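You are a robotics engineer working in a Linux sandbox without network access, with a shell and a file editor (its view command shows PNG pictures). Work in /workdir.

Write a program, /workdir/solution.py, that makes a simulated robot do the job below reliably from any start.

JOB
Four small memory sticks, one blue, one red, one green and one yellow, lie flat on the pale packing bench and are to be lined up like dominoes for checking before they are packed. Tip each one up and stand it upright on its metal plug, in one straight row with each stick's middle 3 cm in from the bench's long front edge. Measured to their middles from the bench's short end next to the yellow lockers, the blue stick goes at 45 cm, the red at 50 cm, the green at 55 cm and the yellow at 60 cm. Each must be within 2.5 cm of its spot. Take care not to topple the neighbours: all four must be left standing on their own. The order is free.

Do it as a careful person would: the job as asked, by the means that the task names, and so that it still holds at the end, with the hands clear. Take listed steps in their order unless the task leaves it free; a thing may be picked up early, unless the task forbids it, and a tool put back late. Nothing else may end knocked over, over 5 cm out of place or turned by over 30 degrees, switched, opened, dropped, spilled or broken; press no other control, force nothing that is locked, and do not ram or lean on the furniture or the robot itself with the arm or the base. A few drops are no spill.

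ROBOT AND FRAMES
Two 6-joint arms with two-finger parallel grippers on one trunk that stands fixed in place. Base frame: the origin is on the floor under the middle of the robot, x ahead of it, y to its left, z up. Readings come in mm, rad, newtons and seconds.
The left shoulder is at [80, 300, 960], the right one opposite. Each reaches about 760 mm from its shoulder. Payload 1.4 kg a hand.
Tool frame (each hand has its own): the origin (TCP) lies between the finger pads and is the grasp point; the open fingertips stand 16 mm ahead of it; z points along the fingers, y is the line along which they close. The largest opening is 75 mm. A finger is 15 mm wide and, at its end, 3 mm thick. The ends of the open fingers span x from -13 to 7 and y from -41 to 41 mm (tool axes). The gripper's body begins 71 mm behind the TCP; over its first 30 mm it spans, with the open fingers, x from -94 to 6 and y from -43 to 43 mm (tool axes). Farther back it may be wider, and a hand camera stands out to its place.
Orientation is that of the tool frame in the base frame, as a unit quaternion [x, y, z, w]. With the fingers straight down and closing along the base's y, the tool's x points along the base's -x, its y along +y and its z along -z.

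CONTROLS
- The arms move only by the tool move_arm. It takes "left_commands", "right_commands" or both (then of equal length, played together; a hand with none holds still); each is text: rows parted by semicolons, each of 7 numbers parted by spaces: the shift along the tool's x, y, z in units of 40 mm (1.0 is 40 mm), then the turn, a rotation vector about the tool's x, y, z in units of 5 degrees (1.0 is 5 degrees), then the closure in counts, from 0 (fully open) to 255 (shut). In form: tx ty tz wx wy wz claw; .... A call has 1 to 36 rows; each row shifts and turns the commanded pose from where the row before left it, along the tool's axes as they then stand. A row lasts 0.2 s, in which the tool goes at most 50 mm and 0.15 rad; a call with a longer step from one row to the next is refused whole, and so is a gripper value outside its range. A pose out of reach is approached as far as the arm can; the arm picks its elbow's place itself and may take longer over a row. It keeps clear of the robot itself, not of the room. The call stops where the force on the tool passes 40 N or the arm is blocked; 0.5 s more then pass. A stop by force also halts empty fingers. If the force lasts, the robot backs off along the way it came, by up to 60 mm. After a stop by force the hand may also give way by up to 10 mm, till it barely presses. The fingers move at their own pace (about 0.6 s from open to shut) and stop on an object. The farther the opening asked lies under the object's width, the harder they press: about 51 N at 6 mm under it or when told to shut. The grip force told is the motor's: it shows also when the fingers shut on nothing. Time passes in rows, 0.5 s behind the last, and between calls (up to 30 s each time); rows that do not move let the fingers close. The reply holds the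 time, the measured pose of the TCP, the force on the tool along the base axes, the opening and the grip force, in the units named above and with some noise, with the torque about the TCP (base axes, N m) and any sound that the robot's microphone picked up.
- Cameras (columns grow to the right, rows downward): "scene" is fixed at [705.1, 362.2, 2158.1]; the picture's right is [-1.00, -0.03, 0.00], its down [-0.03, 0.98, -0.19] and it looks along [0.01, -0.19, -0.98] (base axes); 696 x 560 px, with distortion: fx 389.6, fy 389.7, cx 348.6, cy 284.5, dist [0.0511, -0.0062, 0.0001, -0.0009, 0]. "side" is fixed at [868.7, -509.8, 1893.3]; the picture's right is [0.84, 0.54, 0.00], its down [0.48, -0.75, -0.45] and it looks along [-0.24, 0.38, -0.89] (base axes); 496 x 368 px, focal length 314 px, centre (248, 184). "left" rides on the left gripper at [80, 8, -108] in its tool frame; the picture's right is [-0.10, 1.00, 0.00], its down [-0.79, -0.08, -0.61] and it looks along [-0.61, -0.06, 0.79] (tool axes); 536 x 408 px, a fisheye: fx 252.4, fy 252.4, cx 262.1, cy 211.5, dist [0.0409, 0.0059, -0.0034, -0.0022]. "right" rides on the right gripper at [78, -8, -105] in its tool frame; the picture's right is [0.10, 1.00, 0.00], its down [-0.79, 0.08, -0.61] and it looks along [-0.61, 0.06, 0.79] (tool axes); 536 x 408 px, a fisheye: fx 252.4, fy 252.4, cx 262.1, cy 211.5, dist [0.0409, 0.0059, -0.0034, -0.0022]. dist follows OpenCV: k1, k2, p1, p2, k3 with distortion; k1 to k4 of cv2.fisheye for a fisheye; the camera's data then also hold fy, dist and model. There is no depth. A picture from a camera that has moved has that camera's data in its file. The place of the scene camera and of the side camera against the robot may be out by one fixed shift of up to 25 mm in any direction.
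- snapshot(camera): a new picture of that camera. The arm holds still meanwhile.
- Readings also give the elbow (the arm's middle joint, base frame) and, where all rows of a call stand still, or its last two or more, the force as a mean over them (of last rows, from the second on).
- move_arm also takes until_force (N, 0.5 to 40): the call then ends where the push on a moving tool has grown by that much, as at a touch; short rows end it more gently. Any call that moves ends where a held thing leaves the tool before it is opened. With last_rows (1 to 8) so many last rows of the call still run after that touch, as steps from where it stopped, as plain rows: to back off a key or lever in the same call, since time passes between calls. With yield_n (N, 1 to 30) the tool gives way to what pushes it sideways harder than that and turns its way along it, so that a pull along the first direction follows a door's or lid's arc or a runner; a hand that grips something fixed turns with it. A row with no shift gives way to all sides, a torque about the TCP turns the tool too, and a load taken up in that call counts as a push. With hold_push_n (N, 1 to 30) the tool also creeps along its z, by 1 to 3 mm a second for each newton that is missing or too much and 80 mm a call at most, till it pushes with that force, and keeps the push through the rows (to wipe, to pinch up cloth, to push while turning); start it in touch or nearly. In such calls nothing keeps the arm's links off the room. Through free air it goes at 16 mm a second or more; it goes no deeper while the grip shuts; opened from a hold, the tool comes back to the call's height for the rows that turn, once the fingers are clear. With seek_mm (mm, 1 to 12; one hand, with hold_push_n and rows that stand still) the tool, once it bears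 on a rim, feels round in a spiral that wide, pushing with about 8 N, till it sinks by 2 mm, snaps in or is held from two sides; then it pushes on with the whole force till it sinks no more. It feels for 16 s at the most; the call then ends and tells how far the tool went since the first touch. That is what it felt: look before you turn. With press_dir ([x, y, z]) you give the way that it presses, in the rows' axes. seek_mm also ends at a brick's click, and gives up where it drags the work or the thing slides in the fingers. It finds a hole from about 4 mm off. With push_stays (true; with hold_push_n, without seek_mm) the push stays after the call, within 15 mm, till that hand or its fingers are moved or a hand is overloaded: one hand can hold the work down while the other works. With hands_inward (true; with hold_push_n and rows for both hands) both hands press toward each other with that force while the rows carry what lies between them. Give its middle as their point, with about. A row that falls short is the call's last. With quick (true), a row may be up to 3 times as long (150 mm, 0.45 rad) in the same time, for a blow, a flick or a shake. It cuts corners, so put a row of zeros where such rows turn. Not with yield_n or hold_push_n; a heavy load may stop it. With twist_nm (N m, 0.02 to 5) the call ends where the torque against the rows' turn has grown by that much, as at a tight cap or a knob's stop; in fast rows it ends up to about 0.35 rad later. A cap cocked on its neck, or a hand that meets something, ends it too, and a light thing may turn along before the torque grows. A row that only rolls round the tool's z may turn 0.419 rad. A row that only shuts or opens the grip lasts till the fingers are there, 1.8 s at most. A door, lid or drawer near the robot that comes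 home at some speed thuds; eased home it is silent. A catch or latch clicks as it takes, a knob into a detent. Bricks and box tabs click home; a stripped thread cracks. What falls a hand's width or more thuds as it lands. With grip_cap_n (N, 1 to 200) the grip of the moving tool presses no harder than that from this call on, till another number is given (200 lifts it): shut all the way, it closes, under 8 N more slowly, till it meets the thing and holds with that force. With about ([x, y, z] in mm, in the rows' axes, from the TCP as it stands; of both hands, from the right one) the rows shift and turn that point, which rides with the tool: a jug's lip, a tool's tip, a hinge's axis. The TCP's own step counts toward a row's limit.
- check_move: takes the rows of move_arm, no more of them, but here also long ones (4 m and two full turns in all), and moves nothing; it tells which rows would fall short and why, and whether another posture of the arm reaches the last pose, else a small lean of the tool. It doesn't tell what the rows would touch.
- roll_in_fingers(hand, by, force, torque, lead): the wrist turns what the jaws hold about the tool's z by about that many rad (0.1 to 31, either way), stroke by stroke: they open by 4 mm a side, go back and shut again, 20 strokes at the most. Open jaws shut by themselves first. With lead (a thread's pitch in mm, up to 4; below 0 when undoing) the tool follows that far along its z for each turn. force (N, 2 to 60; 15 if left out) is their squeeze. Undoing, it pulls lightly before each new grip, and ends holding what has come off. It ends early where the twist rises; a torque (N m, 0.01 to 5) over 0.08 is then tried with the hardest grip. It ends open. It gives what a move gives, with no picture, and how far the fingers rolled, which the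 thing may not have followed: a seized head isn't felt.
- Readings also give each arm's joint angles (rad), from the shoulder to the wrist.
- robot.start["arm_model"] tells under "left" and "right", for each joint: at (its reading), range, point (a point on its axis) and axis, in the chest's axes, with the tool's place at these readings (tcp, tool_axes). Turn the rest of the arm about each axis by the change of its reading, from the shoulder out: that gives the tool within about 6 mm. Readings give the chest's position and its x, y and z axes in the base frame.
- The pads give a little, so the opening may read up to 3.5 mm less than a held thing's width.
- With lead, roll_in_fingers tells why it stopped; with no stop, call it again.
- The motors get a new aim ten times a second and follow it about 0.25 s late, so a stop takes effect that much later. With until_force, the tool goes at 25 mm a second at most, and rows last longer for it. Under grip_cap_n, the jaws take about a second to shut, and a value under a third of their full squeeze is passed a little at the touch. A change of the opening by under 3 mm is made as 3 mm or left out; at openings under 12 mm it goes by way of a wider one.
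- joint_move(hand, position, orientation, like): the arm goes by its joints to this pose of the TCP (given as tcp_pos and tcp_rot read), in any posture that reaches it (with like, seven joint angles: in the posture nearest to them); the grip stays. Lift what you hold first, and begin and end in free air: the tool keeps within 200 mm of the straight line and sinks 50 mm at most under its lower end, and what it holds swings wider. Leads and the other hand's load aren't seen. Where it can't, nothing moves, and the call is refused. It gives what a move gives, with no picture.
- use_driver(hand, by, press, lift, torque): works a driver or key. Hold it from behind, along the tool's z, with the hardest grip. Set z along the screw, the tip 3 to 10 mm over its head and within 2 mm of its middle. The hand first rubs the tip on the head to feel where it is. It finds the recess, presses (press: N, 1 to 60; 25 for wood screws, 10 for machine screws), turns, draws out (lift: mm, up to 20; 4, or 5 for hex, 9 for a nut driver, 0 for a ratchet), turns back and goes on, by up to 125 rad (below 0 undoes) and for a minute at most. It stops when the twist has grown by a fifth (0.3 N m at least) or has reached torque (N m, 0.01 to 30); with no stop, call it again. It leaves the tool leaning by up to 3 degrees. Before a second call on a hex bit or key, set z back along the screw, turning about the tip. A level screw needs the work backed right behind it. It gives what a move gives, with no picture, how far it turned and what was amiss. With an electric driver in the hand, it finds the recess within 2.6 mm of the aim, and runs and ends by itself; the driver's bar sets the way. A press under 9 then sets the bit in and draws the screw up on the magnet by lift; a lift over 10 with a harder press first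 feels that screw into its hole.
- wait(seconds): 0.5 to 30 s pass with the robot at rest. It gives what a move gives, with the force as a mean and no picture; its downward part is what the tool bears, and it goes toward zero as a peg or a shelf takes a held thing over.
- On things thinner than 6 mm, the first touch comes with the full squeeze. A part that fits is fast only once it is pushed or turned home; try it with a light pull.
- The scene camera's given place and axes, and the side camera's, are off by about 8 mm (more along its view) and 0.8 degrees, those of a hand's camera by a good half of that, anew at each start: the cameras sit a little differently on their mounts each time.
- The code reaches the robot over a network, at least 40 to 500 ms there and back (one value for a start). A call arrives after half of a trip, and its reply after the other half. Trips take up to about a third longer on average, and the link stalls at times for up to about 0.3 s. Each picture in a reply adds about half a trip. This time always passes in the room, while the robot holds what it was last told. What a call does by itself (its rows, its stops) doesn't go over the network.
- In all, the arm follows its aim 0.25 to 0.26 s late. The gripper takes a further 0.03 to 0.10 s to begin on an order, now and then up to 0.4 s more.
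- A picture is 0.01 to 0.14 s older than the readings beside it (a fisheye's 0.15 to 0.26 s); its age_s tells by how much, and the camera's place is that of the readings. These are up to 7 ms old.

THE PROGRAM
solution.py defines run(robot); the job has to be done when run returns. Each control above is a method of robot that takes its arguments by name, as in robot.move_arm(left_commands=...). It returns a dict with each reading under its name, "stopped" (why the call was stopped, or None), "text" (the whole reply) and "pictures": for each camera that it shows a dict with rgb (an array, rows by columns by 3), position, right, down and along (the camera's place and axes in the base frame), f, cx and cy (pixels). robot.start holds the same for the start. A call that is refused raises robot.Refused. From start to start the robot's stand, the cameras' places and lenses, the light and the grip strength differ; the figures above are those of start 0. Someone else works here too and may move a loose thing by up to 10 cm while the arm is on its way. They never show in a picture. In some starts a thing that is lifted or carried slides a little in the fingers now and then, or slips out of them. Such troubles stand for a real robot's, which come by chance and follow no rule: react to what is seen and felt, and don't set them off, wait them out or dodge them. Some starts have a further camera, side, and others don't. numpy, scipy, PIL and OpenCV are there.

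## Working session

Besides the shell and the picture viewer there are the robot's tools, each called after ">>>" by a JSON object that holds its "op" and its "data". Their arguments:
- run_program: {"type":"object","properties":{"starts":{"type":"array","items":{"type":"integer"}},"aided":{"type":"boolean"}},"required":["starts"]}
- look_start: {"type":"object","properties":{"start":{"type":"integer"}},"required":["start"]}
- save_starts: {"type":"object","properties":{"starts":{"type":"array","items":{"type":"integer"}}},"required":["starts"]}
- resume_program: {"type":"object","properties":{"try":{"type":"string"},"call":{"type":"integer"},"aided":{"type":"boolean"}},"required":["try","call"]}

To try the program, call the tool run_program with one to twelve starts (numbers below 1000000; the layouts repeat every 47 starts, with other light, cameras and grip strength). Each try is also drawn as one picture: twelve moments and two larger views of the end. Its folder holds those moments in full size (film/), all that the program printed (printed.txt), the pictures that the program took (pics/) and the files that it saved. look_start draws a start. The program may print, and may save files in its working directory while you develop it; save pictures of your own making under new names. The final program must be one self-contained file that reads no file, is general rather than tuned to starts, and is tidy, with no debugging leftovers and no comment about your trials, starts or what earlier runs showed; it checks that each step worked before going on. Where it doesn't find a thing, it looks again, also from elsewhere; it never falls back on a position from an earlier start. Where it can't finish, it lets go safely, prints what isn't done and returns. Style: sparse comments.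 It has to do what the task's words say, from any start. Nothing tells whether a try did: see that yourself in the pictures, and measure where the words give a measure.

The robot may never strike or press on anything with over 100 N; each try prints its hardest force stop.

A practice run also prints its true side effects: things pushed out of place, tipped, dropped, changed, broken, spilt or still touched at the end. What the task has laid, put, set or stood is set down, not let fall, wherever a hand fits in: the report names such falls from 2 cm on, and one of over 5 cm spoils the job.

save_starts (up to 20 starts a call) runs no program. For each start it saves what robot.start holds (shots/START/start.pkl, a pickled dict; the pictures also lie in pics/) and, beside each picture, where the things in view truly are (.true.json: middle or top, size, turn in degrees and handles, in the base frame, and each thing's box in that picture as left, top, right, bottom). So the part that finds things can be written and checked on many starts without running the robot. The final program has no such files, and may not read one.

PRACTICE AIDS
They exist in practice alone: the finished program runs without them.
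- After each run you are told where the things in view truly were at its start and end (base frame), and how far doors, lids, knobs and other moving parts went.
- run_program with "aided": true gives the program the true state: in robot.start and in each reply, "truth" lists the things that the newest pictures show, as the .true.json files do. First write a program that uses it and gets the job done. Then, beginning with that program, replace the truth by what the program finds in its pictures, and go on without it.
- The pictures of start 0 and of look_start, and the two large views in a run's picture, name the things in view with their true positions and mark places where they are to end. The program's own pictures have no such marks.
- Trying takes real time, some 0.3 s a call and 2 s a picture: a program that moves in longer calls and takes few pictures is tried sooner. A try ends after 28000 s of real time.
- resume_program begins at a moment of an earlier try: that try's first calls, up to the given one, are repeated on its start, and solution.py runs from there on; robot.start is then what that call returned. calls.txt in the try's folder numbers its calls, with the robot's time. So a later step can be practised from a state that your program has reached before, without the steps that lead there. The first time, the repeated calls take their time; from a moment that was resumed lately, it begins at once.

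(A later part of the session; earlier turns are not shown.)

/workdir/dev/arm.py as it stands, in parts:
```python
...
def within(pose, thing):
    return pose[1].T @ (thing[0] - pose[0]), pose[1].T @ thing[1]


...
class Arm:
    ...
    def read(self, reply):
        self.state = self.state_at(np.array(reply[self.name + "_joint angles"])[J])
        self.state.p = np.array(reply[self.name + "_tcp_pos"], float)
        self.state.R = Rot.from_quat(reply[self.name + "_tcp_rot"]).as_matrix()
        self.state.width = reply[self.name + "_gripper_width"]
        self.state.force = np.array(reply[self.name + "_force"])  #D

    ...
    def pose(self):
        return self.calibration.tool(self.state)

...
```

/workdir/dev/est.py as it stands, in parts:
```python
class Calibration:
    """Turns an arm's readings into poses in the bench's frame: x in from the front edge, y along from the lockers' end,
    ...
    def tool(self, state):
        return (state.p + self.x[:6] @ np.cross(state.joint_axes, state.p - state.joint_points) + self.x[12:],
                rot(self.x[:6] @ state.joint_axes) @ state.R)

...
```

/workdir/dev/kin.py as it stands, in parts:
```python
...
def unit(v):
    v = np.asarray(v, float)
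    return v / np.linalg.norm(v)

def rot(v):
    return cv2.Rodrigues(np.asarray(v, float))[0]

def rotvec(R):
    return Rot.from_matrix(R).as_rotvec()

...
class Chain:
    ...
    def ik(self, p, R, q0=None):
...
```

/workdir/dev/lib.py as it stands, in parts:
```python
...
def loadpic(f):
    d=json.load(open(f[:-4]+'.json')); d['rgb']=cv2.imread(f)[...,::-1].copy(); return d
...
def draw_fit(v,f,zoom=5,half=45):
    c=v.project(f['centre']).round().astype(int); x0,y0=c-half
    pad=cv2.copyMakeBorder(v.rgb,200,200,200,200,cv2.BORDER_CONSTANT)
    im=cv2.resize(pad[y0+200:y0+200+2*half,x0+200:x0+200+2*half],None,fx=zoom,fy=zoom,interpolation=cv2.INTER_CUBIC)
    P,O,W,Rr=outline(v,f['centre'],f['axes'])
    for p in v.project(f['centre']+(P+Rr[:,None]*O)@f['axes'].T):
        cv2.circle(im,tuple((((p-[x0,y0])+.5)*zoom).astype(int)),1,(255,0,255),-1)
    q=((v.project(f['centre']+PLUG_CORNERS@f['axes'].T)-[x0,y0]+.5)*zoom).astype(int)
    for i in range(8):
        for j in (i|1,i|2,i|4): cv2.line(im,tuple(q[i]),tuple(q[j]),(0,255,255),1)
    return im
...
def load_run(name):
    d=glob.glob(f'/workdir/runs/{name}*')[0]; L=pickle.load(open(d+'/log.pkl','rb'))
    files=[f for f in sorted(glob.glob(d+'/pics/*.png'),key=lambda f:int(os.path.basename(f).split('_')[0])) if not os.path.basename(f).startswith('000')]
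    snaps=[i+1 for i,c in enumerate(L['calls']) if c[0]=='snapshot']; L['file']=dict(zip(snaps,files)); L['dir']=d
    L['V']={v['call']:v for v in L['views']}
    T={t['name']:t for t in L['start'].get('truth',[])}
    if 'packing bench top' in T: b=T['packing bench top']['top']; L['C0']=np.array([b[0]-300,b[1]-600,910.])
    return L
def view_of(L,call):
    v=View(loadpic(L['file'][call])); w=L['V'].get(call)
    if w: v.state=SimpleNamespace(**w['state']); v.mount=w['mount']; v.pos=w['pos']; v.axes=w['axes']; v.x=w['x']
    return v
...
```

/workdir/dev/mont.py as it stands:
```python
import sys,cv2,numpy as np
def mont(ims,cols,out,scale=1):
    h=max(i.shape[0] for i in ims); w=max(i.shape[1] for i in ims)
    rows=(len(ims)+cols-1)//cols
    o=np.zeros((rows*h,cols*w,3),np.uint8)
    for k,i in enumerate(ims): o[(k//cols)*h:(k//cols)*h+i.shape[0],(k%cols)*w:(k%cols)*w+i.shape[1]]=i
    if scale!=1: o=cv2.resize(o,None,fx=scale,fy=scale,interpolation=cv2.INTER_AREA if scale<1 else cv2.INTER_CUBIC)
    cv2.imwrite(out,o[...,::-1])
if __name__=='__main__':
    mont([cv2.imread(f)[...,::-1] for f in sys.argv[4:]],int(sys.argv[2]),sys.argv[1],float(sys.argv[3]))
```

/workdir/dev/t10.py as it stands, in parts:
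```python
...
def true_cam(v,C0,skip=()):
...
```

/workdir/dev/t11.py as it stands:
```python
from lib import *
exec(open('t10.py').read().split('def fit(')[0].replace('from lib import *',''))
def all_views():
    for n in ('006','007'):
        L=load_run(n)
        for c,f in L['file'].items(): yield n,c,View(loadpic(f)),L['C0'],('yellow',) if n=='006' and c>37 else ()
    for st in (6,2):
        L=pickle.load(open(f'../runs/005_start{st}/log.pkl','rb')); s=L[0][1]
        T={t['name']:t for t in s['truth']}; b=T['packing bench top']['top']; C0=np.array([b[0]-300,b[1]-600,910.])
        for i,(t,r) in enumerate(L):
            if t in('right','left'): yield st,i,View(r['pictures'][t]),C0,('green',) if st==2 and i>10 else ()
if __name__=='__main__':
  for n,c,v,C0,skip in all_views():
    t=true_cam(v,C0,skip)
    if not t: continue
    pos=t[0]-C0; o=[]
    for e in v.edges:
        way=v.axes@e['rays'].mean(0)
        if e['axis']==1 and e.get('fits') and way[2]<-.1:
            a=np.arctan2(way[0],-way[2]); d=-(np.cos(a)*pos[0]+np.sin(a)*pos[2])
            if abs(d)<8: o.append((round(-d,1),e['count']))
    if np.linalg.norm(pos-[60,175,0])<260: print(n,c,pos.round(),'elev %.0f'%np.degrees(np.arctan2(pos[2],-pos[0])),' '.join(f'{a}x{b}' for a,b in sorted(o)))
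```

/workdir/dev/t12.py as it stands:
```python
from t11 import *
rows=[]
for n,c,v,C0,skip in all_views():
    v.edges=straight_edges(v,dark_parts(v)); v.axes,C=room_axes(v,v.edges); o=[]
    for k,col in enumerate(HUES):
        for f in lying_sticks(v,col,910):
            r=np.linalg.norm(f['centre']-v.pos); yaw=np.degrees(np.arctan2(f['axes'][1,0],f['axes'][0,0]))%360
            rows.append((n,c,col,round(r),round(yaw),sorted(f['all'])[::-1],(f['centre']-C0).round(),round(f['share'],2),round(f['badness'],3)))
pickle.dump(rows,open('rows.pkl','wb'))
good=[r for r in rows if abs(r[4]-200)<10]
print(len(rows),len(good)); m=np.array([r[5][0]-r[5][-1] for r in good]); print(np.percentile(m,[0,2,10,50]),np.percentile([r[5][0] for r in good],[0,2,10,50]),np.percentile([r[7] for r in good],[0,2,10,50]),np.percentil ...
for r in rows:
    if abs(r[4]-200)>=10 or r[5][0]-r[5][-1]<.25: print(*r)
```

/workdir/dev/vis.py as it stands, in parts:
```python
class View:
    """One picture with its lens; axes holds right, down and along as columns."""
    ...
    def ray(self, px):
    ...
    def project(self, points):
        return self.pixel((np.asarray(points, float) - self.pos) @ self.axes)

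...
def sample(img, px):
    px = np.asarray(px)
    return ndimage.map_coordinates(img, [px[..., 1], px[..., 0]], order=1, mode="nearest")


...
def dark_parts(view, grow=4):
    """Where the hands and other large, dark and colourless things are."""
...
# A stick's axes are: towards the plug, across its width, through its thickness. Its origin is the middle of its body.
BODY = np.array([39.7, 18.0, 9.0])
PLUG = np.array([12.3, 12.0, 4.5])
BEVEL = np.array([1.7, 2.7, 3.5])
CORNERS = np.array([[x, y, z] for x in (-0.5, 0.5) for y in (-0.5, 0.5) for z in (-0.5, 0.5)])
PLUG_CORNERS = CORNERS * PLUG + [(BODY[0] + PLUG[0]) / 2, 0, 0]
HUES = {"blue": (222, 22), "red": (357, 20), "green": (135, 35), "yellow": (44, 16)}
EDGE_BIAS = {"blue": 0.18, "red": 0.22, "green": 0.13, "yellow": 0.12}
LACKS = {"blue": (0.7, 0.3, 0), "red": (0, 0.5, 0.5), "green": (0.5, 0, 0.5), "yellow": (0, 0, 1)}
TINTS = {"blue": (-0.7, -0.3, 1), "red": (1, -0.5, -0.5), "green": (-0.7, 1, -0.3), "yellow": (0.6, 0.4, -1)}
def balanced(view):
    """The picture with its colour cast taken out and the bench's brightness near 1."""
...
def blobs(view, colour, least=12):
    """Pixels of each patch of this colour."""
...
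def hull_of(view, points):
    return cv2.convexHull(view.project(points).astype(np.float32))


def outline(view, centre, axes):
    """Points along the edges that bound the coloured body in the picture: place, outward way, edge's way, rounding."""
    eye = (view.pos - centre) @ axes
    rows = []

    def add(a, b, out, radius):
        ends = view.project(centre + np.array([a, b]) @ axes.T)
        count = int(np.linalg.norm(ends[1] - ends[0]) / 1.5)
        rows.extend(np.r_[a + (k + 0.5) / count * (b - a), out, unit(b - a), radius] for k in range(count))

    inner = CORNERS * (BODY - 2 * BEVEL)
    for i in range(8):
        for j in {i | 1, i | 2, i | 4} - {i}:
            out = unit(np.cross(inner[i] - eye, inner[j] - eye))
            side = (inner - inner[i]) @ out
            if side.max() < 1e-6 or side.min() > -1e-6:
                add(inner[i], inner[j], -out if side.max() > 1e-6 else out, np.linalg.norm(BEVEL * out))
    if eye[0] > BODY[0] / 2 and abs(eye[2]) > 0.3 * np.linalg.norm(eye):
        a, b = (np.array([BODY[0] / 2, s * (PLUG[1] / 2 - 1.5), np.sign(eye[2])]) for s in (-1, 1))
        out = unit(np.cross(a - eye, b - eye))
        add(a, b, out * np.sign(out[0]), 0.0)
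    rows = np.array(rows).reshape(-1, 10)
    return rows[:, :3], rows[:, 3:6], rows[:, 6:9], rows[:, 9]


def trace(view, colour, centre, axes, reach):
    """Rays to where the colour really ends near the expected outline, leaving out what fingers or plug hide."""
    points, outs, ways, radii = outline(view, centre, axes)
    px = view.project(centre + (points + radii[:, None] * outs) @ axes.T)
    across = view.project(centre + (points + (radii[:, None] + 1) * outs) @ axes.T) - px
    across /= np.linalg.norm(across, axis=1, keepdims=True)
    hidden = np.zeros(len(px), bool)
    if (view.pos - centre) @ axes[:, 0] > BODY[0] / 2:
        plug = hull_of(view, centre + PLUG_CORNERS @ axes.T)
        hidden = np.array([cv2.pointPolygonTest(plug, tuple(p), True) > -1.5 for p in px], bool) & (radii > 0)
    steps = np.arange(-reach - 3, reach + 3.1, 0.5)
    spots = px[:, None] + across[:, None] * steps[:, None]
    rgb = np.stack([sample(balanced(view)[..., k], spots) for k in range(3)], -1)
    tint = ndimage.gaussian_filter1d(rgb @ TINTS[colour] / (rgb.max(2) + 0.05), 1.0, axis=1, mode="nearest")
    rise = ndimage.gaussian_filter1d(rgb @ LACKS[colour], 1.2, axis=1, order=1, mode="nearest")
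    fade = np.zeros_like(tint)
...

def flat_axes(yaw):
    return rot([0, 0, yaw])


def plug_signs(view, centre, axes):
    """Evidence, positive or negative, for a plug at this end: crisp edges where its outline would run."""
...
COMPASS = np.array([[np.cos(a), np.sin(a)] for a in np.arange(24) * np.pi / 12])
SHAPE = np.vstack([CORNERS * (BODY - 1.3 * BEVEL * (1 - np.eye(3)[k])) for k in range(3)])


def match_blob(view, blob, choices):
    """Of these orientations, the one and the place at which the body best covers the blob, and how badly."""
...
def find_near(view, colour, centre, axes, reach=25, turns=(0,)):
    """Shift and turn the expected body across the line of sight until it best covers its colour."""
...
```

View /workdir/m2.png

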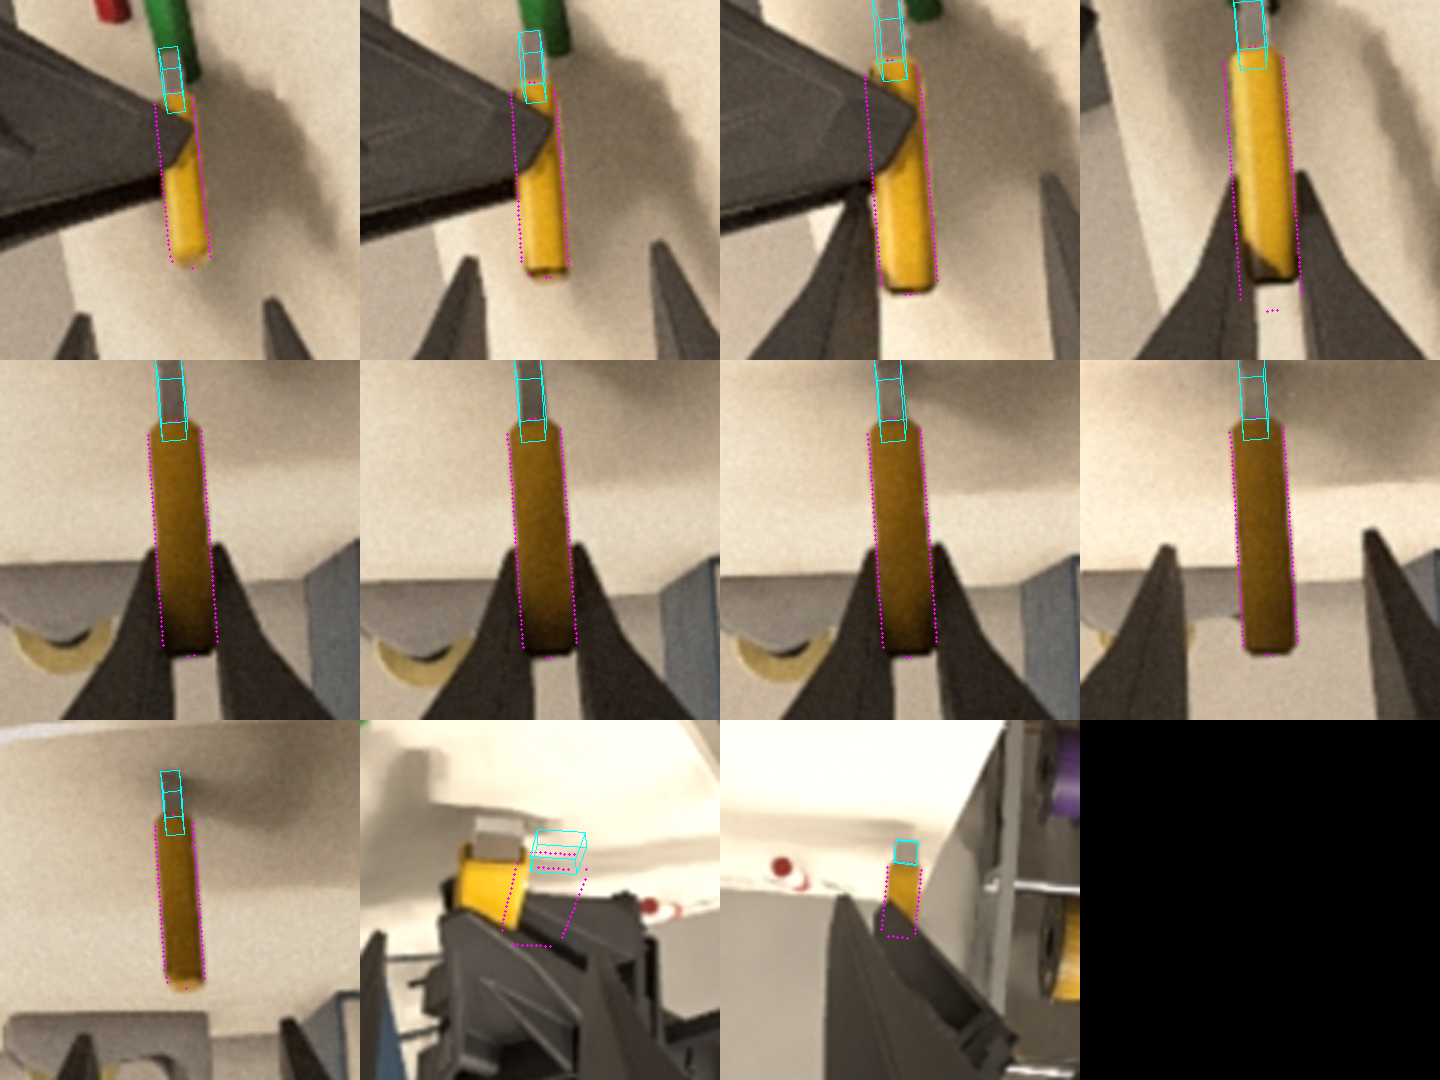

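View /workdir/m1.png

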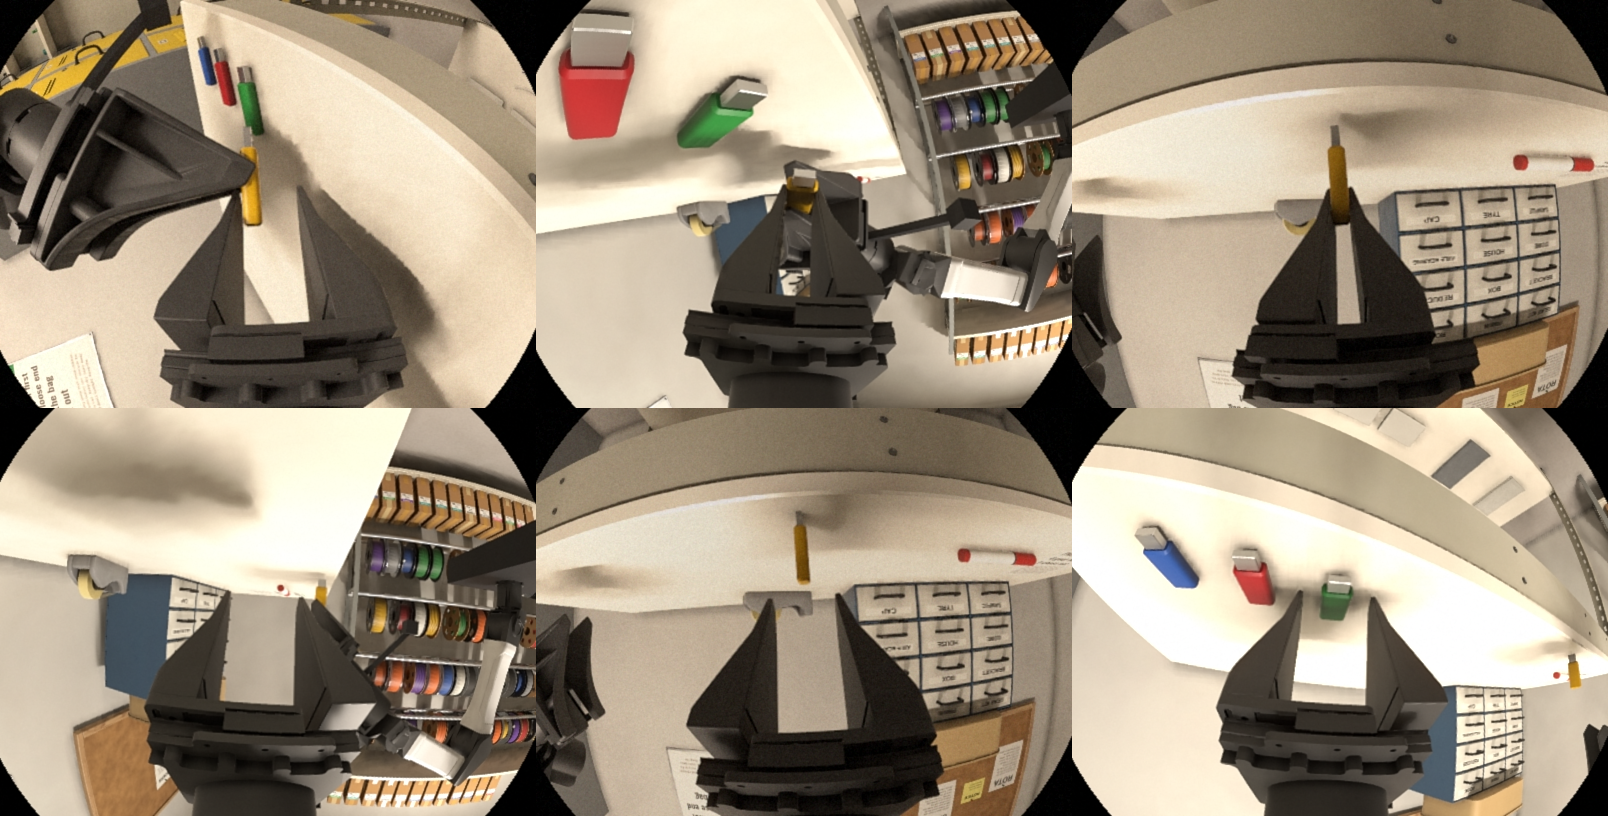

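```bash
cd /workdir/dev; cat > t13.py <<'E'
from lib import *
def joint_log(L):
    s=L['start']; out={'left':[],'right':[]}; aim={}; ch={}; q={}
    for h in out:
        ch[h]=Chain(s,h); aim[h]=(np.array(s[h+'_tcp_pos'],float),Rot.from_quat(s[h+'_tcp_rot']).as_matrix()); q[h]=np.array(s[h+'_joint angles'])[J]
    for i,(n,kw,r) in enumerate(L['calls']):
        if n=='snapshot': continue
        for h in out:
            if h+'_commands' in kw:
                for row in kw[h+'_commands'].split(';'):
                    v=np.array(row.split(),float); aim[h]=(aim[h][0]+aim[h][1]@v[:3]*40,aim[h][1]@rot(np.radians(v[3:6]*5)))
            elif n!='wait': continue
            qr=ch[h].ik(np.array(r[h+'_tcp_pos']),Rot.from_quat(r[h+'_tcp_rot']).as_matrix(),np.array(r[h+'_joint angles'])[J])[0]
            out[h].append((i+1,n,ch[h].ik(*aim[h],qr)[0],qr,np.array(r[h+'_tcp_pos'])-aim[h][0]))
    return out
if __name__=='__main__':
    np.set_printoptions(precision=0,formatter={'float':lambda x:'%5.0f'%x})
    o=joint_log(load_run(sys.argv[1]))[sys.argv[2]]
    for a,b in zip(o,o[1:]):
        if int(sys.argv[3])<=b[0]<=int(sys.argv[4]): print(b[0],b[1][0],'daim',(b[2]-a[2])*1e3,'dq',(b[3]-a[3])*1e3,'lag',(b[2]-b[3])*1e3,b[4])
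E
python t13.py 008 left 9 96
```

```text
9 m daim [  367   390  -432   -14   207   305] dq [  361   369  -420   -24   199   305] lag [    4     6     3    -6     5     1] [   -1     2     3]
10 w daim [   -0     0    -0     0    -0    -0] dq [    0     1    -2     1     0     0] lag [    4     5     4    -7     5     1] [   -1     1     3]
12 m daim [  273   481  -573  -103  -393  -547] dq [  275   476  -565  -115  -387  -542] lag [    2    10    -4     6    -1    -4] [    1     1     5]
14 m daim [ -134  -555  1110  -567   583   584] dq [ -129  -528  1094  -549   577   576] lag [   -3   -17    12   -12     5     5] [   -0    -2    -5]
16 m daim [   93  -214   190  -166  -379  -359] dq [   89  -216   198  -174  -364  -345] lag [    0   -15     4    -4   -10   -10] [    2     1    -6]
29 m daim [ -143   665  -553  -124  -676  1072] dq [ -142   636  -542  -120  -678  1054] lag [   -1    13    -7    -8    -7     8] [   -1     1     3]
31 m daim [   35    74   -68   -30    35    46] dq [   29    75   -69   -36    23    51] lag [    5    13    -6    -1     5     3] [   -0     3     5]
32 m daim [    5    13    -7    -1     5     3] dq [    4    19   -15     7     2    -3] lag [    6     7     1   -10     8     9] [    0     3     3]
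33 m daim [    1    -6     8    -9     3     6] dq [    2    -3     8   -18     7     8] lag [    4     3     2    -1     4     6] [    1     2     2]
34 m daim [   -2    -4     0     9    -4    -3] dq [   -0     0     2     4     0    -1] lag [    2    -1    -1     4    -1     5] [    1     1    -1]
35 m daim [   -2    -4    -2     5    -5    -2] dq [   -0    -0     1    -0    -0    -0] lag [    0    -5    -3     9    -5     3] [    1     0    -3]
36 m daim [   -1    -4    -3     5    -4    -1] dq [   -4     0     0     2    -3    -0] lag [    3    -9    -7    12    -6     2] [    2     1    -7]
38 w daim [    0     0    -0     0     0     0] dq [    3     1    -3     3    -5     0] lag [    0    -9    -4     9    -1     2] [    1    -0    -6]
40 m daim [   33   120  -160    25    34    16] dq [   30   101  -163    30    29    12] lag [    3    10    -1     4     3     6] [    1     2     6]
41 m daim [    3    11    -3     4     3     6] dq [    2    12   -11     9     1     6] lag [    5     9     7    -1     6     6] [    2     2     8]
42 m daim [    2    -2     9    -5     3    -0] dq [    0     2    -2    -0    -1    -1] lag [    7     6    19    -6    10     6] [    3     2    11]
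43 m daim [    1    -3    12    -5     4     1] dq [    3    -2    15   -26     5     6] lag [    5     4    16    16     8     1] [    5    -0    12]
44 m daim [   -2    -1    -3    21    -1    -5] dq [    0     2     7    21    -0    -2] lag [    3     0     6    16     7    -2] [    3    -0     5]
45 m daim [   -2    -5    -9    -1    -1    -3] dq [   -0    -3     7     5     4    -2] lag [    2    -1   -10    11     3    -3] [    0     1    -3]
48 w daim [    0    -0     0    -0     0     0] dq [   -0     0     0    -0    -0    -0] lag [    2    -2   -10    11     3    -3] [    0     1    -3]
50 m daim [   -0     0    -0     0    -0    -0] dq [    2    -2    -3   -16    -6     1] lag [    0     0    -7    27     9    -4] [    0    -1     2]
56 m daim [ -203  -736   773   107   900  -881] dq [ -200  -719   761   138   907  -879] lag [   -3   -16     4    -4     2    -6] [    0    -2    -6]
59 m daim [   11   -65    77   -29    13     4] dq [    6   -68    79   -29     7    -0] lag [    3   -13     2    -3     9    -2] [    0    -0    -6]
60 m daim [    5     3    -2    -1     7     4] dq [    4     1    -1     1    12     3] lag [    4   -11     1    -5     3    -0] [   -0     2    -5]
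61 m daim [    2     2    -1    -2    -5     2] dq [    6     2    -2     0     1     1] lag [   -0   -10     2    -8    -3     0] [   -1     1    -5]
63 m daim [   -5    19   -16    22   -11     6] dq [   -3    -0     0     5    -7     1] lag [   -2     9   -14    10    -7     5] [   -2     1    -0]
64 m daim [   -2    19   -17    18    -4     5] dq [    0    24   -27    25    -6     5] lag [   -4     4    -5     3    -5     5] [   -1    -1     0]
65 m daim [   -2    -5    10    -8     2     0] dq [   -3    -1     1    -2    -1     4] lag [   -3    -0     5    -3    -2     2] [    0    -1     1]
66 m daim [    1    -4     9    -5     3    -3] dq [   -0     0    11    -9    -2    -1] lag [   -2    -5     3     1     2    -0] [    1    -2    -1]
67 m daim [    1    -4    -1     3     4    -2] dq [    4    -0     1     5    14     1] lag [   -5    -9     1    -1    -7    -3] [   -0    -1    -3]
68 m daim [   -3    -4    -2    -2    -9    -3] dq [   -4     0    -1     1   -12    -3] lag [   -4   -13     0    -3    -5    -3] [   -1    -1    -6]
71 m daim [    0     1     4    -5     0     0] dq [    0     0    -0     0     0     0] lag [   -4   -12     4    -8    -5    -3] [   -1    -1    -4]
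72 m daim [    0     1     4    -5     0    -0] dq [    1    -1     2    -3     1     0] lag [   -5   -10     6    -9    -6    -4] [   -1    -1    -3]
73 m daim [   -0     1     4    -5    -0     0] dq [   -2     0     1    -4     0    -0] lag [   -3    -9     9   -10    -6    -3] [    0    -1    -2]
75 m daim [   -0     1     4    -5    -0    -0] dq [    0    -0     5    -5     0     0] lag [   -3    -8     7   -10    -6    -3] [   -0    -1    -2]
76 m daim [   -0     1     4    -5    -0     0] dq [    0    -2     6    -5    -2    -1] lag [   -3    -5     5   -10    -3    -2] [   -1    -1    -2]
77 m daim [    0     1     4    -5     0     0] dq [    0     2    -2    -2     2     1] lag [   -4    -6    11   -12    -5    -4] [    0    -1    -0]
79 m daim [   -0     1     4    -5     0    -0] dq [    1    -0     6    -5     1     1] lag [   -5    -4     8   -12    -6    -5] [   -1    -1    -0]
80 m daim [   -0     1     4    -5    -0     0] dq [   -2     0     1    -5    -2    -2] lag [   -3    -4    11   -11    -4    -3] [    0    -1     1]
81 m daim [   -0     1     4    -5     0    -0] dq [   -0    -0     4    -3     0     2] lag [   -3    -2    11   -12    -4    -4] [    0    -1     2]
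83 m daim [   -0     1     4    -5    -0     0] dq [   -1    -1     5    -9    -2    -3] lag [   -2     0     9    -8    -2    -2] [    1    -1     3]
84 m daim [    0     1     3    -5     0     0] dq [    0     1     3    -4     0     0] lag [   -2     1     9    -8    -3    -2] [    1    -1     3]
85 m daim [   -0     1     3    -5     0     0] dq [    0     0     0    -0     0     0] lag [   -2     2    12   -13    -3    -2] [    1    -1     4]
87 m daim [   -0     1     3    -5    -0     0] dq [   -1     1    -0    -2     0     1] lag [   -1     2    16   -16    -3    -3] [    1    -1     5]
88 m daim [    0     1     3    -5    -0     0] dq [    1     0     5    -6     2     2] lag [   -3     3    15   -14    -5    -5] [    1    -1     5]
89 m daim [    0     1     3    -5     0    -0] dq [   -1     4     4    -7    -2    -2] lag [   -2     0    14   -12    -3    -3] [    1    -1     4]
91 m daim [   -0     1     3    -5    -0    -0] dq [    0    -1     3    -2     0     0] lag [   -2     2    14   -15    -4    -3] [    1    -1     5]
92 m daim [   -0     1     3    -5     0    -0] dq [   -1     1     3    -2     0     2] lag [   -2     3    15   -17    -4    -5] [    1    -1     5]
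93 m daim [   -0     1     3    -5    -0     0] dq [   -0     2     4   -14    -0    -2] lag [   -1     3    14    -8    -3    -4] [    2    -1     6]
95 m daim [   -0     2     3    -5     0    -0] dq [    1     0     2    -7     2    -0] lag [   -3     4    15    -6    -5    -3] [    3    -1     7]
96 m daim [   -0     1     3    -5    -0    -0] dq [   -1    -1     3    -6    -1    -1] lag [   -2     6    16    -4    -4    -3] [    3    -1     8]
```

```bash
cd /workdir/dev; python - <<'E'
s=open('vis.py').read()
a=s.index("def outline("); b=s.index("def flat_axes")
s=s[:a]+'''def outline(view, centre, axes):
    """Points round the coloured body as the camera sees it, in the stick's axes: place, outward way, way along the rim."""
    eye = (view.pos - centre) @ axes
    rays = SHAPE - eye
    plane = np.linalg.svd(eye[None])[2][1:]
    ring = SHAPE[cv2.convexHull((rays @ plane.T / (rays @ eye)[:, None] * (eye @ eye)).astype(np.float32), returnPoints=False).ravel()]
    sides = np.roll(ring, -1, 0) - ring
    ends = np.cumsum(np.linalg.norm(sides @ plane.T, axis=1))
    at = np.arange(0, ends[-1], 1.3 * np.linalg.norm(eye) / view.focal[0])
    k = np.searchsorted(ends, at, side="right")
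    points = ring[k] + sides[k] * (1 - (ends[k] - at) / np.diff(ends, prepend=0)[k])[:, None]
    ways = sides[k] / np.linalg.norm(sides[k], axis=1, keepdims=True)
    outs = np.cross(ways, points - eye)
    outs /= np.linalg.norm(outs, axis=1, keepdims=True) * np.sign((outs * points).sum(1))[:, None]
    return points, outs, ways


def trace(view, colour, centre, axes, reach):
    """Rays to where the colour really ends near the expected outline, leaving out what fingers or plug hide."""
    points, outs, ways = outline(view, centre, axes)
    px = view.project(centre + points @ axes.T)
    across = view.project(centre + (points + outs) @ axes.T) - px
    across /= np.linalg.norm(across, axis=1, keepdims=True)
    hidden = np.zeros(len(px), bool)
    if (view.pos - centre) @ axes[:, 0] > BODY[0] / 2:
        plug = hull_of(view, centre + PLUG_CORNERS @ axes.T)
        hidden = np.array([cv2.pointPolygonTest(plug, tuple(p), True) > -1 for p in px]) & (outs[:, 0] > 0.3)
        hidden &= abs(unit(view.pos - centre) @ axes[:, 0]) > 0.3
    steps = np.arange(-reach - 3, reach + 3.1, 0.5)
    spots = px[:, None] + across[:, None] * steps[:, None]
    rgb = np.stack([sample(balanced(view)[..., k], spots) for k in range(3)], -1)
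    tint = ndimage.gaussian_filter1d(rgb @ TINTS[colour] / (rgb.max(2) + 0.05), 1.0, axis=1, mode="nearest")
    rise = ndimage.gaussian_filter1d(rgb @ LACKS[colour], 1.2, axis=1, order=1, mode="nearest")
    inside = tint + 0.3 * ((rgb.max(2) < 0.25) & (outs[:, :1] < -0.8))
    fade = np.zeros_like(tint)
    fade[:, 6:-6] = inside[:, :-12] - tint[:, 10:-2]
    best = (np.maximum(rise, 0) * np.maximum(fade, 0) * np.exp(-(steps / reach)**2 / 2))[:, 6:-6].argmax(1) + 6
    each = np.arange(len(px))
    for _ in range(2):
        best = np.clip(best + np.argmax([rise[each, best + k] for k in (-1, 0, 1)], 0) - 1, 6, len(steps) - 7)
    a, b, c = (rise[each, best + k] for k in (-1, 0, 1))
    px = px + across * (steps[best] + 0.25 * np.clip((a - c) / np.minimum(a - 2 * b + c, -1e-9), -1, 1))[:, None]
    hidden |= (rgb[each, best + 6].max(1) < 0.3) | (sample(view.dark, spots[each, best + 6]) > 0)
    good = ~hidden & (b >= np.maximum(a, c)) & (b > 0.008) & (fade[each, best] > 0.12) & (tint[each, best + 6] < 0.25)
    return points[good], outs[good], ways[good], view.ray(px[good]) @ view.axes.T, int((~hidden).sum())


def fit_stick(view, colour, centre, axes, shift, turn, expect=None):
    """Fit the body's outline. shift and turn say how far, in the stick's axes, it may be from the expected pose."""
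    centre0, axes0 = expect or (centre, axes)
    scale = np.r_[shift, turn, 0.08]
    x = np.r_[(centre - centre0) @ axes0, rotvec(axes0.T @ axes), 0]
    dark_parts(view)
    for reach in (8, 6, 4, 3, 2):
        centre, axes = centre0 + axes0 @ x[:3], axes0 @ rot(x[3:6])
        if not 30 < (centre - view.pos) @ view.axes[:, 2] < 700:
            return None
        points, outs, ways, rays, open_count = trace(view, colour, centre, axes, reach)
        if len(points) < 10:
            return None
        gain = view.focal[0] / np.linalg.norm(centre - view.pos)

        def misses(x):
            a = axes0 @ rot(x[3:6])
            k = np.cross(ways @ a.T, rays)
            k /= np.linalg.norm(k, axis=1, keepdims=True) * np.sign((k * (outs @ a.T)).sum(1))[:, None]
            return ((view.pos - centre0 - axes0 @ x[:3] - points @ a.T) * k).sum(1) * gain + EDGE_BIAS[colour] + x[6]

        for _ in range(4):
            miss = misses(x)
            slope = np.column_stack([(misses(x + h) - miss) / 1e-4 for h in np.eye(7) * 1e-4])
            w = 1 / (1 + (miss / (0.3 * reach))**2) / 0.5**2
            info = slope.T @ (slope * w[:, None]) + np.diag(scale**-2)
            x = x - np.linalg.solve(info, slope.T @ (w * miss) + x / scale**2)
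    count = int((np.abs(misses(x)) < 1).sum())
    return dict(centre=centre0 + axes0 @ x[:3], axes=axes0 @ rot(x[3:6]), cov=np.linalg.inv(info), count=count, share=count / open_count)


'''+s[b:]
s=s.replace("SHAPE = np.vstack([CORNERS * (BODY - 1.3 * BEVEL * (1 - np.eye(3)[k])) for k in range(3)])\n","")
s=s.replace("BEVEL = np.array([1.7, 2.7, 3.5])\n","")
s=s.replace("HUES = {",'''def body_shape(size, radius, chamfer):
    return np.vstack([np.sign(CORNERS) * (size / 2 - [back, radius, radius] + (radius - shrink) * np.array([0, np.cos(a), np.sin(a)]))
                      for back, shrink in ((0, chamfer), (chamfer, 0)) for a in np.linspace(0, np.pi / 2, 4)])
SHAPE = body_shape(BODY, 3.0, 1.0)
HUES = {''')
open('vis.py','w').write(s)
s=open('lib.py').read()
s=s.replace("P,O,W,Rr=outline","P,O,W=outline").replace("(P+Rr[:,None]*O)","P")
open('lib.py','w').write(s)
E
cat > t14.py <<'E'
import lib
from t11 import *
A=flat_axes(np.radians(200)); V=[]
for n,c,v,C0,skip in all_views():
    if n=='006' and c>40: continue
    t=true_cam(v,C0,skip)
    if t: v.pos=t[0]-C0; v.skip=skip; v.name=(n,c); V.append(v)
L=load_run('008')
for c in (7,13,18,21,24,30,39,46,53,105,108):
    v=View(loadpic(L['file'][c])); sk=('yellow',) if c>24 else (); t=true_cam(v,L['C0'],sk)
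    if t: v.pos=t[0]-L['C0']; v.skip=sk; v.name=('008',c); V.append(v)
obs=[]
for iv,v in enumerate(V):
    for k,c in enumerate(HUES):
        tr=np.array([59.7,101.1+50*k,4.5])
        if c in v.skip or np.linalg.norm(tr-v.pos)>300: continue
        r=fit_stick(v,c,tr,A,(10,10,10),(.003,.003,.01))
        if r is None or np.linalg.norm(r['centre']-tr)>10 or r['share']<.8: continue
        P,O,W,rays,_=trace(v,c,r['centre'],r['axes'],2); obs.append((iv,k,O,rays,v.pos,abs(unit(tr-v.pos)@A[:,0])))
print(len(V),len(obs),sum(o[5]<.4 for o in obs))
def res(x,split=False):
    S=body_shape(x[:3],x[3],x[4]); out=[]
    for iv,k,O,rays,pos,_ in obs:
        pos=pos+x[9+3*iv:12+3*iv]; c=np.array([54,99+50*k,4.5])+(52-x[0])/2*np.array([np.cos(.349),np.sin(.349),0])
        kk=O@A.T; kk=kk-rays*(kk*rays).sum(1)[:,None]; kk/=np.linalg.norm(kk,axis=1,keepdims=True)
        out.append((kk@(pos-c)-(kk@A@S.T).max(1))*252/np.linalg.norm(c-pos)+x[5+k])
    return out if split else np.r_[np.concatenate(out),x[9:]/30]
s=least_squares(res,np.r_[BODY,3,1,[.15]*4,np.zeros(3*len(V))],loss='soft_l1',f_scale=.3,max_nfev=12); print(s.x[:9],np.median(np.abs(s.fun)),np.sqrt(np.diag(np.linalg.pinv(s.jac.T@s.jac)))[:9]*.3)
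R=res(s.x,True)
for side in(0,1):
  for k in range(4):
    o=[(r,ob[2]@A.T,ob[2]) for r,ob in zip(R,obs) if ob[1]==k and (ob[5]<.4)==side]
    if not o: continue
    r,Ow,Ol=(np.concatenate(z) for z in zip(*o))
    print(side,k,*['%s %.2f(%.2f)'%(n,r[m].mean(),r[m].std()) for n,m in [('up',(Ow[:,2]>.5)),('down',(Ow[:,2]<-.5)),('side',(np.abs(Ow[:,2])<.5)&(np.abs(Ol[:,0])<.2)),('tail',(np.abs(Ow[:,2])<.5)&(Ol[:,0]<-.2)),('front',(np.abs(Ow[:,2])<.5)&(Ol[:,0]>.2))] if m.any()])
E
time python t14.py
```

```text
61 163 19
[40.28 18.05  9.35  3.21  1.7   0.22  0.3   0.23  0.25] 0.08435373005411292 [0.09 0.03 0.04 0.03 0.05 0.02 0.02 0.02 0.02]
0 0 up -0.04(0.12) down 0.12(0.32) side 0.02(0.10) tail 0.02(0.13) front 0.06(0.62)
0 1 up 0.03(0.10) down -0.03(0.11) side -0.03(0.16) tail 0.01(0.11) front 0.09(0.13)
0 2 up 0.02(0.11) down -0.05(0.14) side -0.02(0.23) tail 0.01(0.12) front 0.05(0.12)
0 3 up -0.03(0.16) down 0.13(0.23) side -0.03(0.36) tail 0.06(0.12) front 0.13(0.18)
1 0 up -0.08(0.11) down -0.22(0.22) tail -0.23(0.06) front 0.15(0.24)
1 1 up -0.14(0.25) down -0.01(0.09) tail -0.12(0.12) front -0.10(0.38)
1 2 up -0.02(0.21) down -0.02(0.14) tail 0.03(0.27) front -0.25(0.66)
1 3 up -0.05(0.17) down -0.03(0.16) tail 0.17(0.40) front 0.21(0.94)
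real	0m33.241s
user	0m43.278s
sys	0m0.924s
```

```bash
cd /workdir/dev; python - <<'E'
s=open('vis.py').read()
s=s.replace("BODY = np.array([39.7, 18.0, 9.0])","BODY = np.array([40.2, 18.0, 9.3])").replace("PLUG = np.array([12.3,","PLUG = np.array([11.8,").replace("body_shape(BODY, 3.0, 1.0)","body_shape(BODY, 3.2, 1.7)")
s=s.replace('EDGE_BIAS = {"blue": 0.18, "red": 0.22, "green": 0.13, "yellow": 0.12}','EDGE_BIAS = 0.25').replace("EDGE_BIAS[colour]","EDGE_BIAS")
open('vis.py','w').write(s)
E
cat > t15.py <<'E'
from lib import *
L=load_run('008'); v=view_of(L,117)
for b in blobs(v,'green',60):
    bad,c,A=match_blob(v,b,[flat_axes(a) for a in np.arange(18)*np.pi/18]); print(len(b),b.mean(0),bad,c)
    for t in(0,np.pi):
        f=fit_stick(v,'green',c,A@flat_axes(t),(40,40,40),(.003,.003,.3)); print('  ',f and (f['centre'],f['share'],plug_signs(v,f['centre'],f['axes'])))
ims=[]
for f in L['fits']:
    v=view_of(L,f['call']); v.pos,v.axes=f['pos'],f['cam']; e=(f['centre'],f['axes'])
    if f['call']==53: e=(e[0]+e[1]@[2,12,0],e[1])
    st=find_near(v,'yellow',*e,20); r=st and fit_stick(v,'yellow',*st,(8,8,8),(.01,.05,.01) if v.state.name=='left' else (.02,.02,.2),e)
    if r:
        c=Calibration(); c.x=v.x; h=within((r['centre'],r['axes']),c.tool(v.state))
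        print(f['call'],r['centre'],h[0],np.sqrt(np.diag(r['cov']))[:3],r['count'],round(r['share'],2)); ims.append(draw_fit(v,r,2,60))
mont(ims,6,'../m1.png')
E
python t15.py; python t12.py | awk 'NR<3 || $4<400'
```

```text
374 [262.7  190.05] 0.10929707861805187 [186.83 258.57 -67.85]
   (array([206.21, 267.57, -75.92]), 0.5333333333333333, np.float32(-0.19490382))
   (array([205.81, 267.42, -75.72]), 0.5333333333333333, np.float32(-0.16993138))
30 [ 61.44 275.41  38.85] [-51.29 -49.59   2.77] [0.34 0.99 0.09] 63 0.8
39 [ 62.82 271.93  38.97] [-32.48 -30.53  -4.69] [0.21 0.75 0.06] 86 0.93
46 [ 59.55 272.51  39.41] [-14.87  -3.61  -8.28] [0.09 0.44 0.05] 94 0.85
53 [ 56.17 275.96  37.  ] [-14.98   0.31   0.78] [0.11 0.54 0.07] 78 0.79
58 [ 44.01 598.21  41.56] [-14.38  -2.01  -0.03] [0.11 0.48 0.08] 84 0.95
62 [ 29.26 599.9   45.57] [-14.34  -1.62   0.03] [0.09 0.43 0.08] 90 0.96
69 [ 28.12 600.74  37.78] [-14.76  -1.35  -0.2 ] [0.1  0.46 0.08] 88 0.95
70 [ 24.74 600.8   41.58] [-31.67  34.74 264.12] [0.78 0.24 6.24] 35 0.8
97 [ 31.85 602.75  29.09] [-14.47  -1.35  -0.44] [0.1  0.45 0.08] 88 0.95
99 [ 31.89 602.69  29.52] [-13.24  -1.9   -0.84] [0.08 0.41 0.05] 145 1.0
101 [ 31.51 602.34  30.29] [-48.48 -44.06  -0.19] [0.28 0.87 0.06] 107 1.0
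227 226
[0.02 0.09 0.19 0.48] [0.08 0.11 0.2  0.35] [0.77 0.86 0.95 1.  ] [0.02 0.04 0.06 0.07]
006 5 red 322 200 [0.28, 0.09] [ 76. 154.  -1.] 1.0 0.028
006 5 green 323 200 [0.23, 0.13] [ 73. 203.   2.] 0.96 0.019
007 5 green 325 200 [0.23, 0.13] [ 74. 202.   1.] 0.96 0.03
007 18 yellow 214 200 [0.26, 0.02] [ 75. 258.  -1.] 1.0 0.011
6 8 yellow 241 200 [0.09, -0.12] [ 66. 249.   4.] 0.98 0.017
6 10 red 287 200 [0.29, 0.11] [ 68. 145.  -1.] 1.0 0.022
6 10 green 282 200 [0.22, 0.08] [ 67. 195.  -0.] 1.0 0.026
2 7 green 232 200 [0.26, 0.06] [ 60. 201.   1.] 1.0 0.02
2 10 red 280 200 [0.34, 0.19] [ 63. 153.   2.] 1.0 0.028
2 10 green 274 200 [0.25, 0.17] [ 61. 203.   3.] 0.92 0.026
2 12 green 222 201 [0.12, 0.05] [113. 225.   3.] 0.92 0.022
2 16 green 167 201 [0.12, -0.03] [128. 232.   3.] 1.0 0.058
2 18 green 165 202 [0.15, 0.02] [127. 233.   3.] 0.99 0.055
2 19 blue 373 198 [0.33, 0.13] [61. 91.  6.] 1.0 0.034
2 20 green 166 201 [0.15, 0.02] [128. 232.   3.] 1.0 0.053
2 31 yellow 303 22 [0.11, 0.0] [ 50. 261.   9.] 0.87 0.035
```

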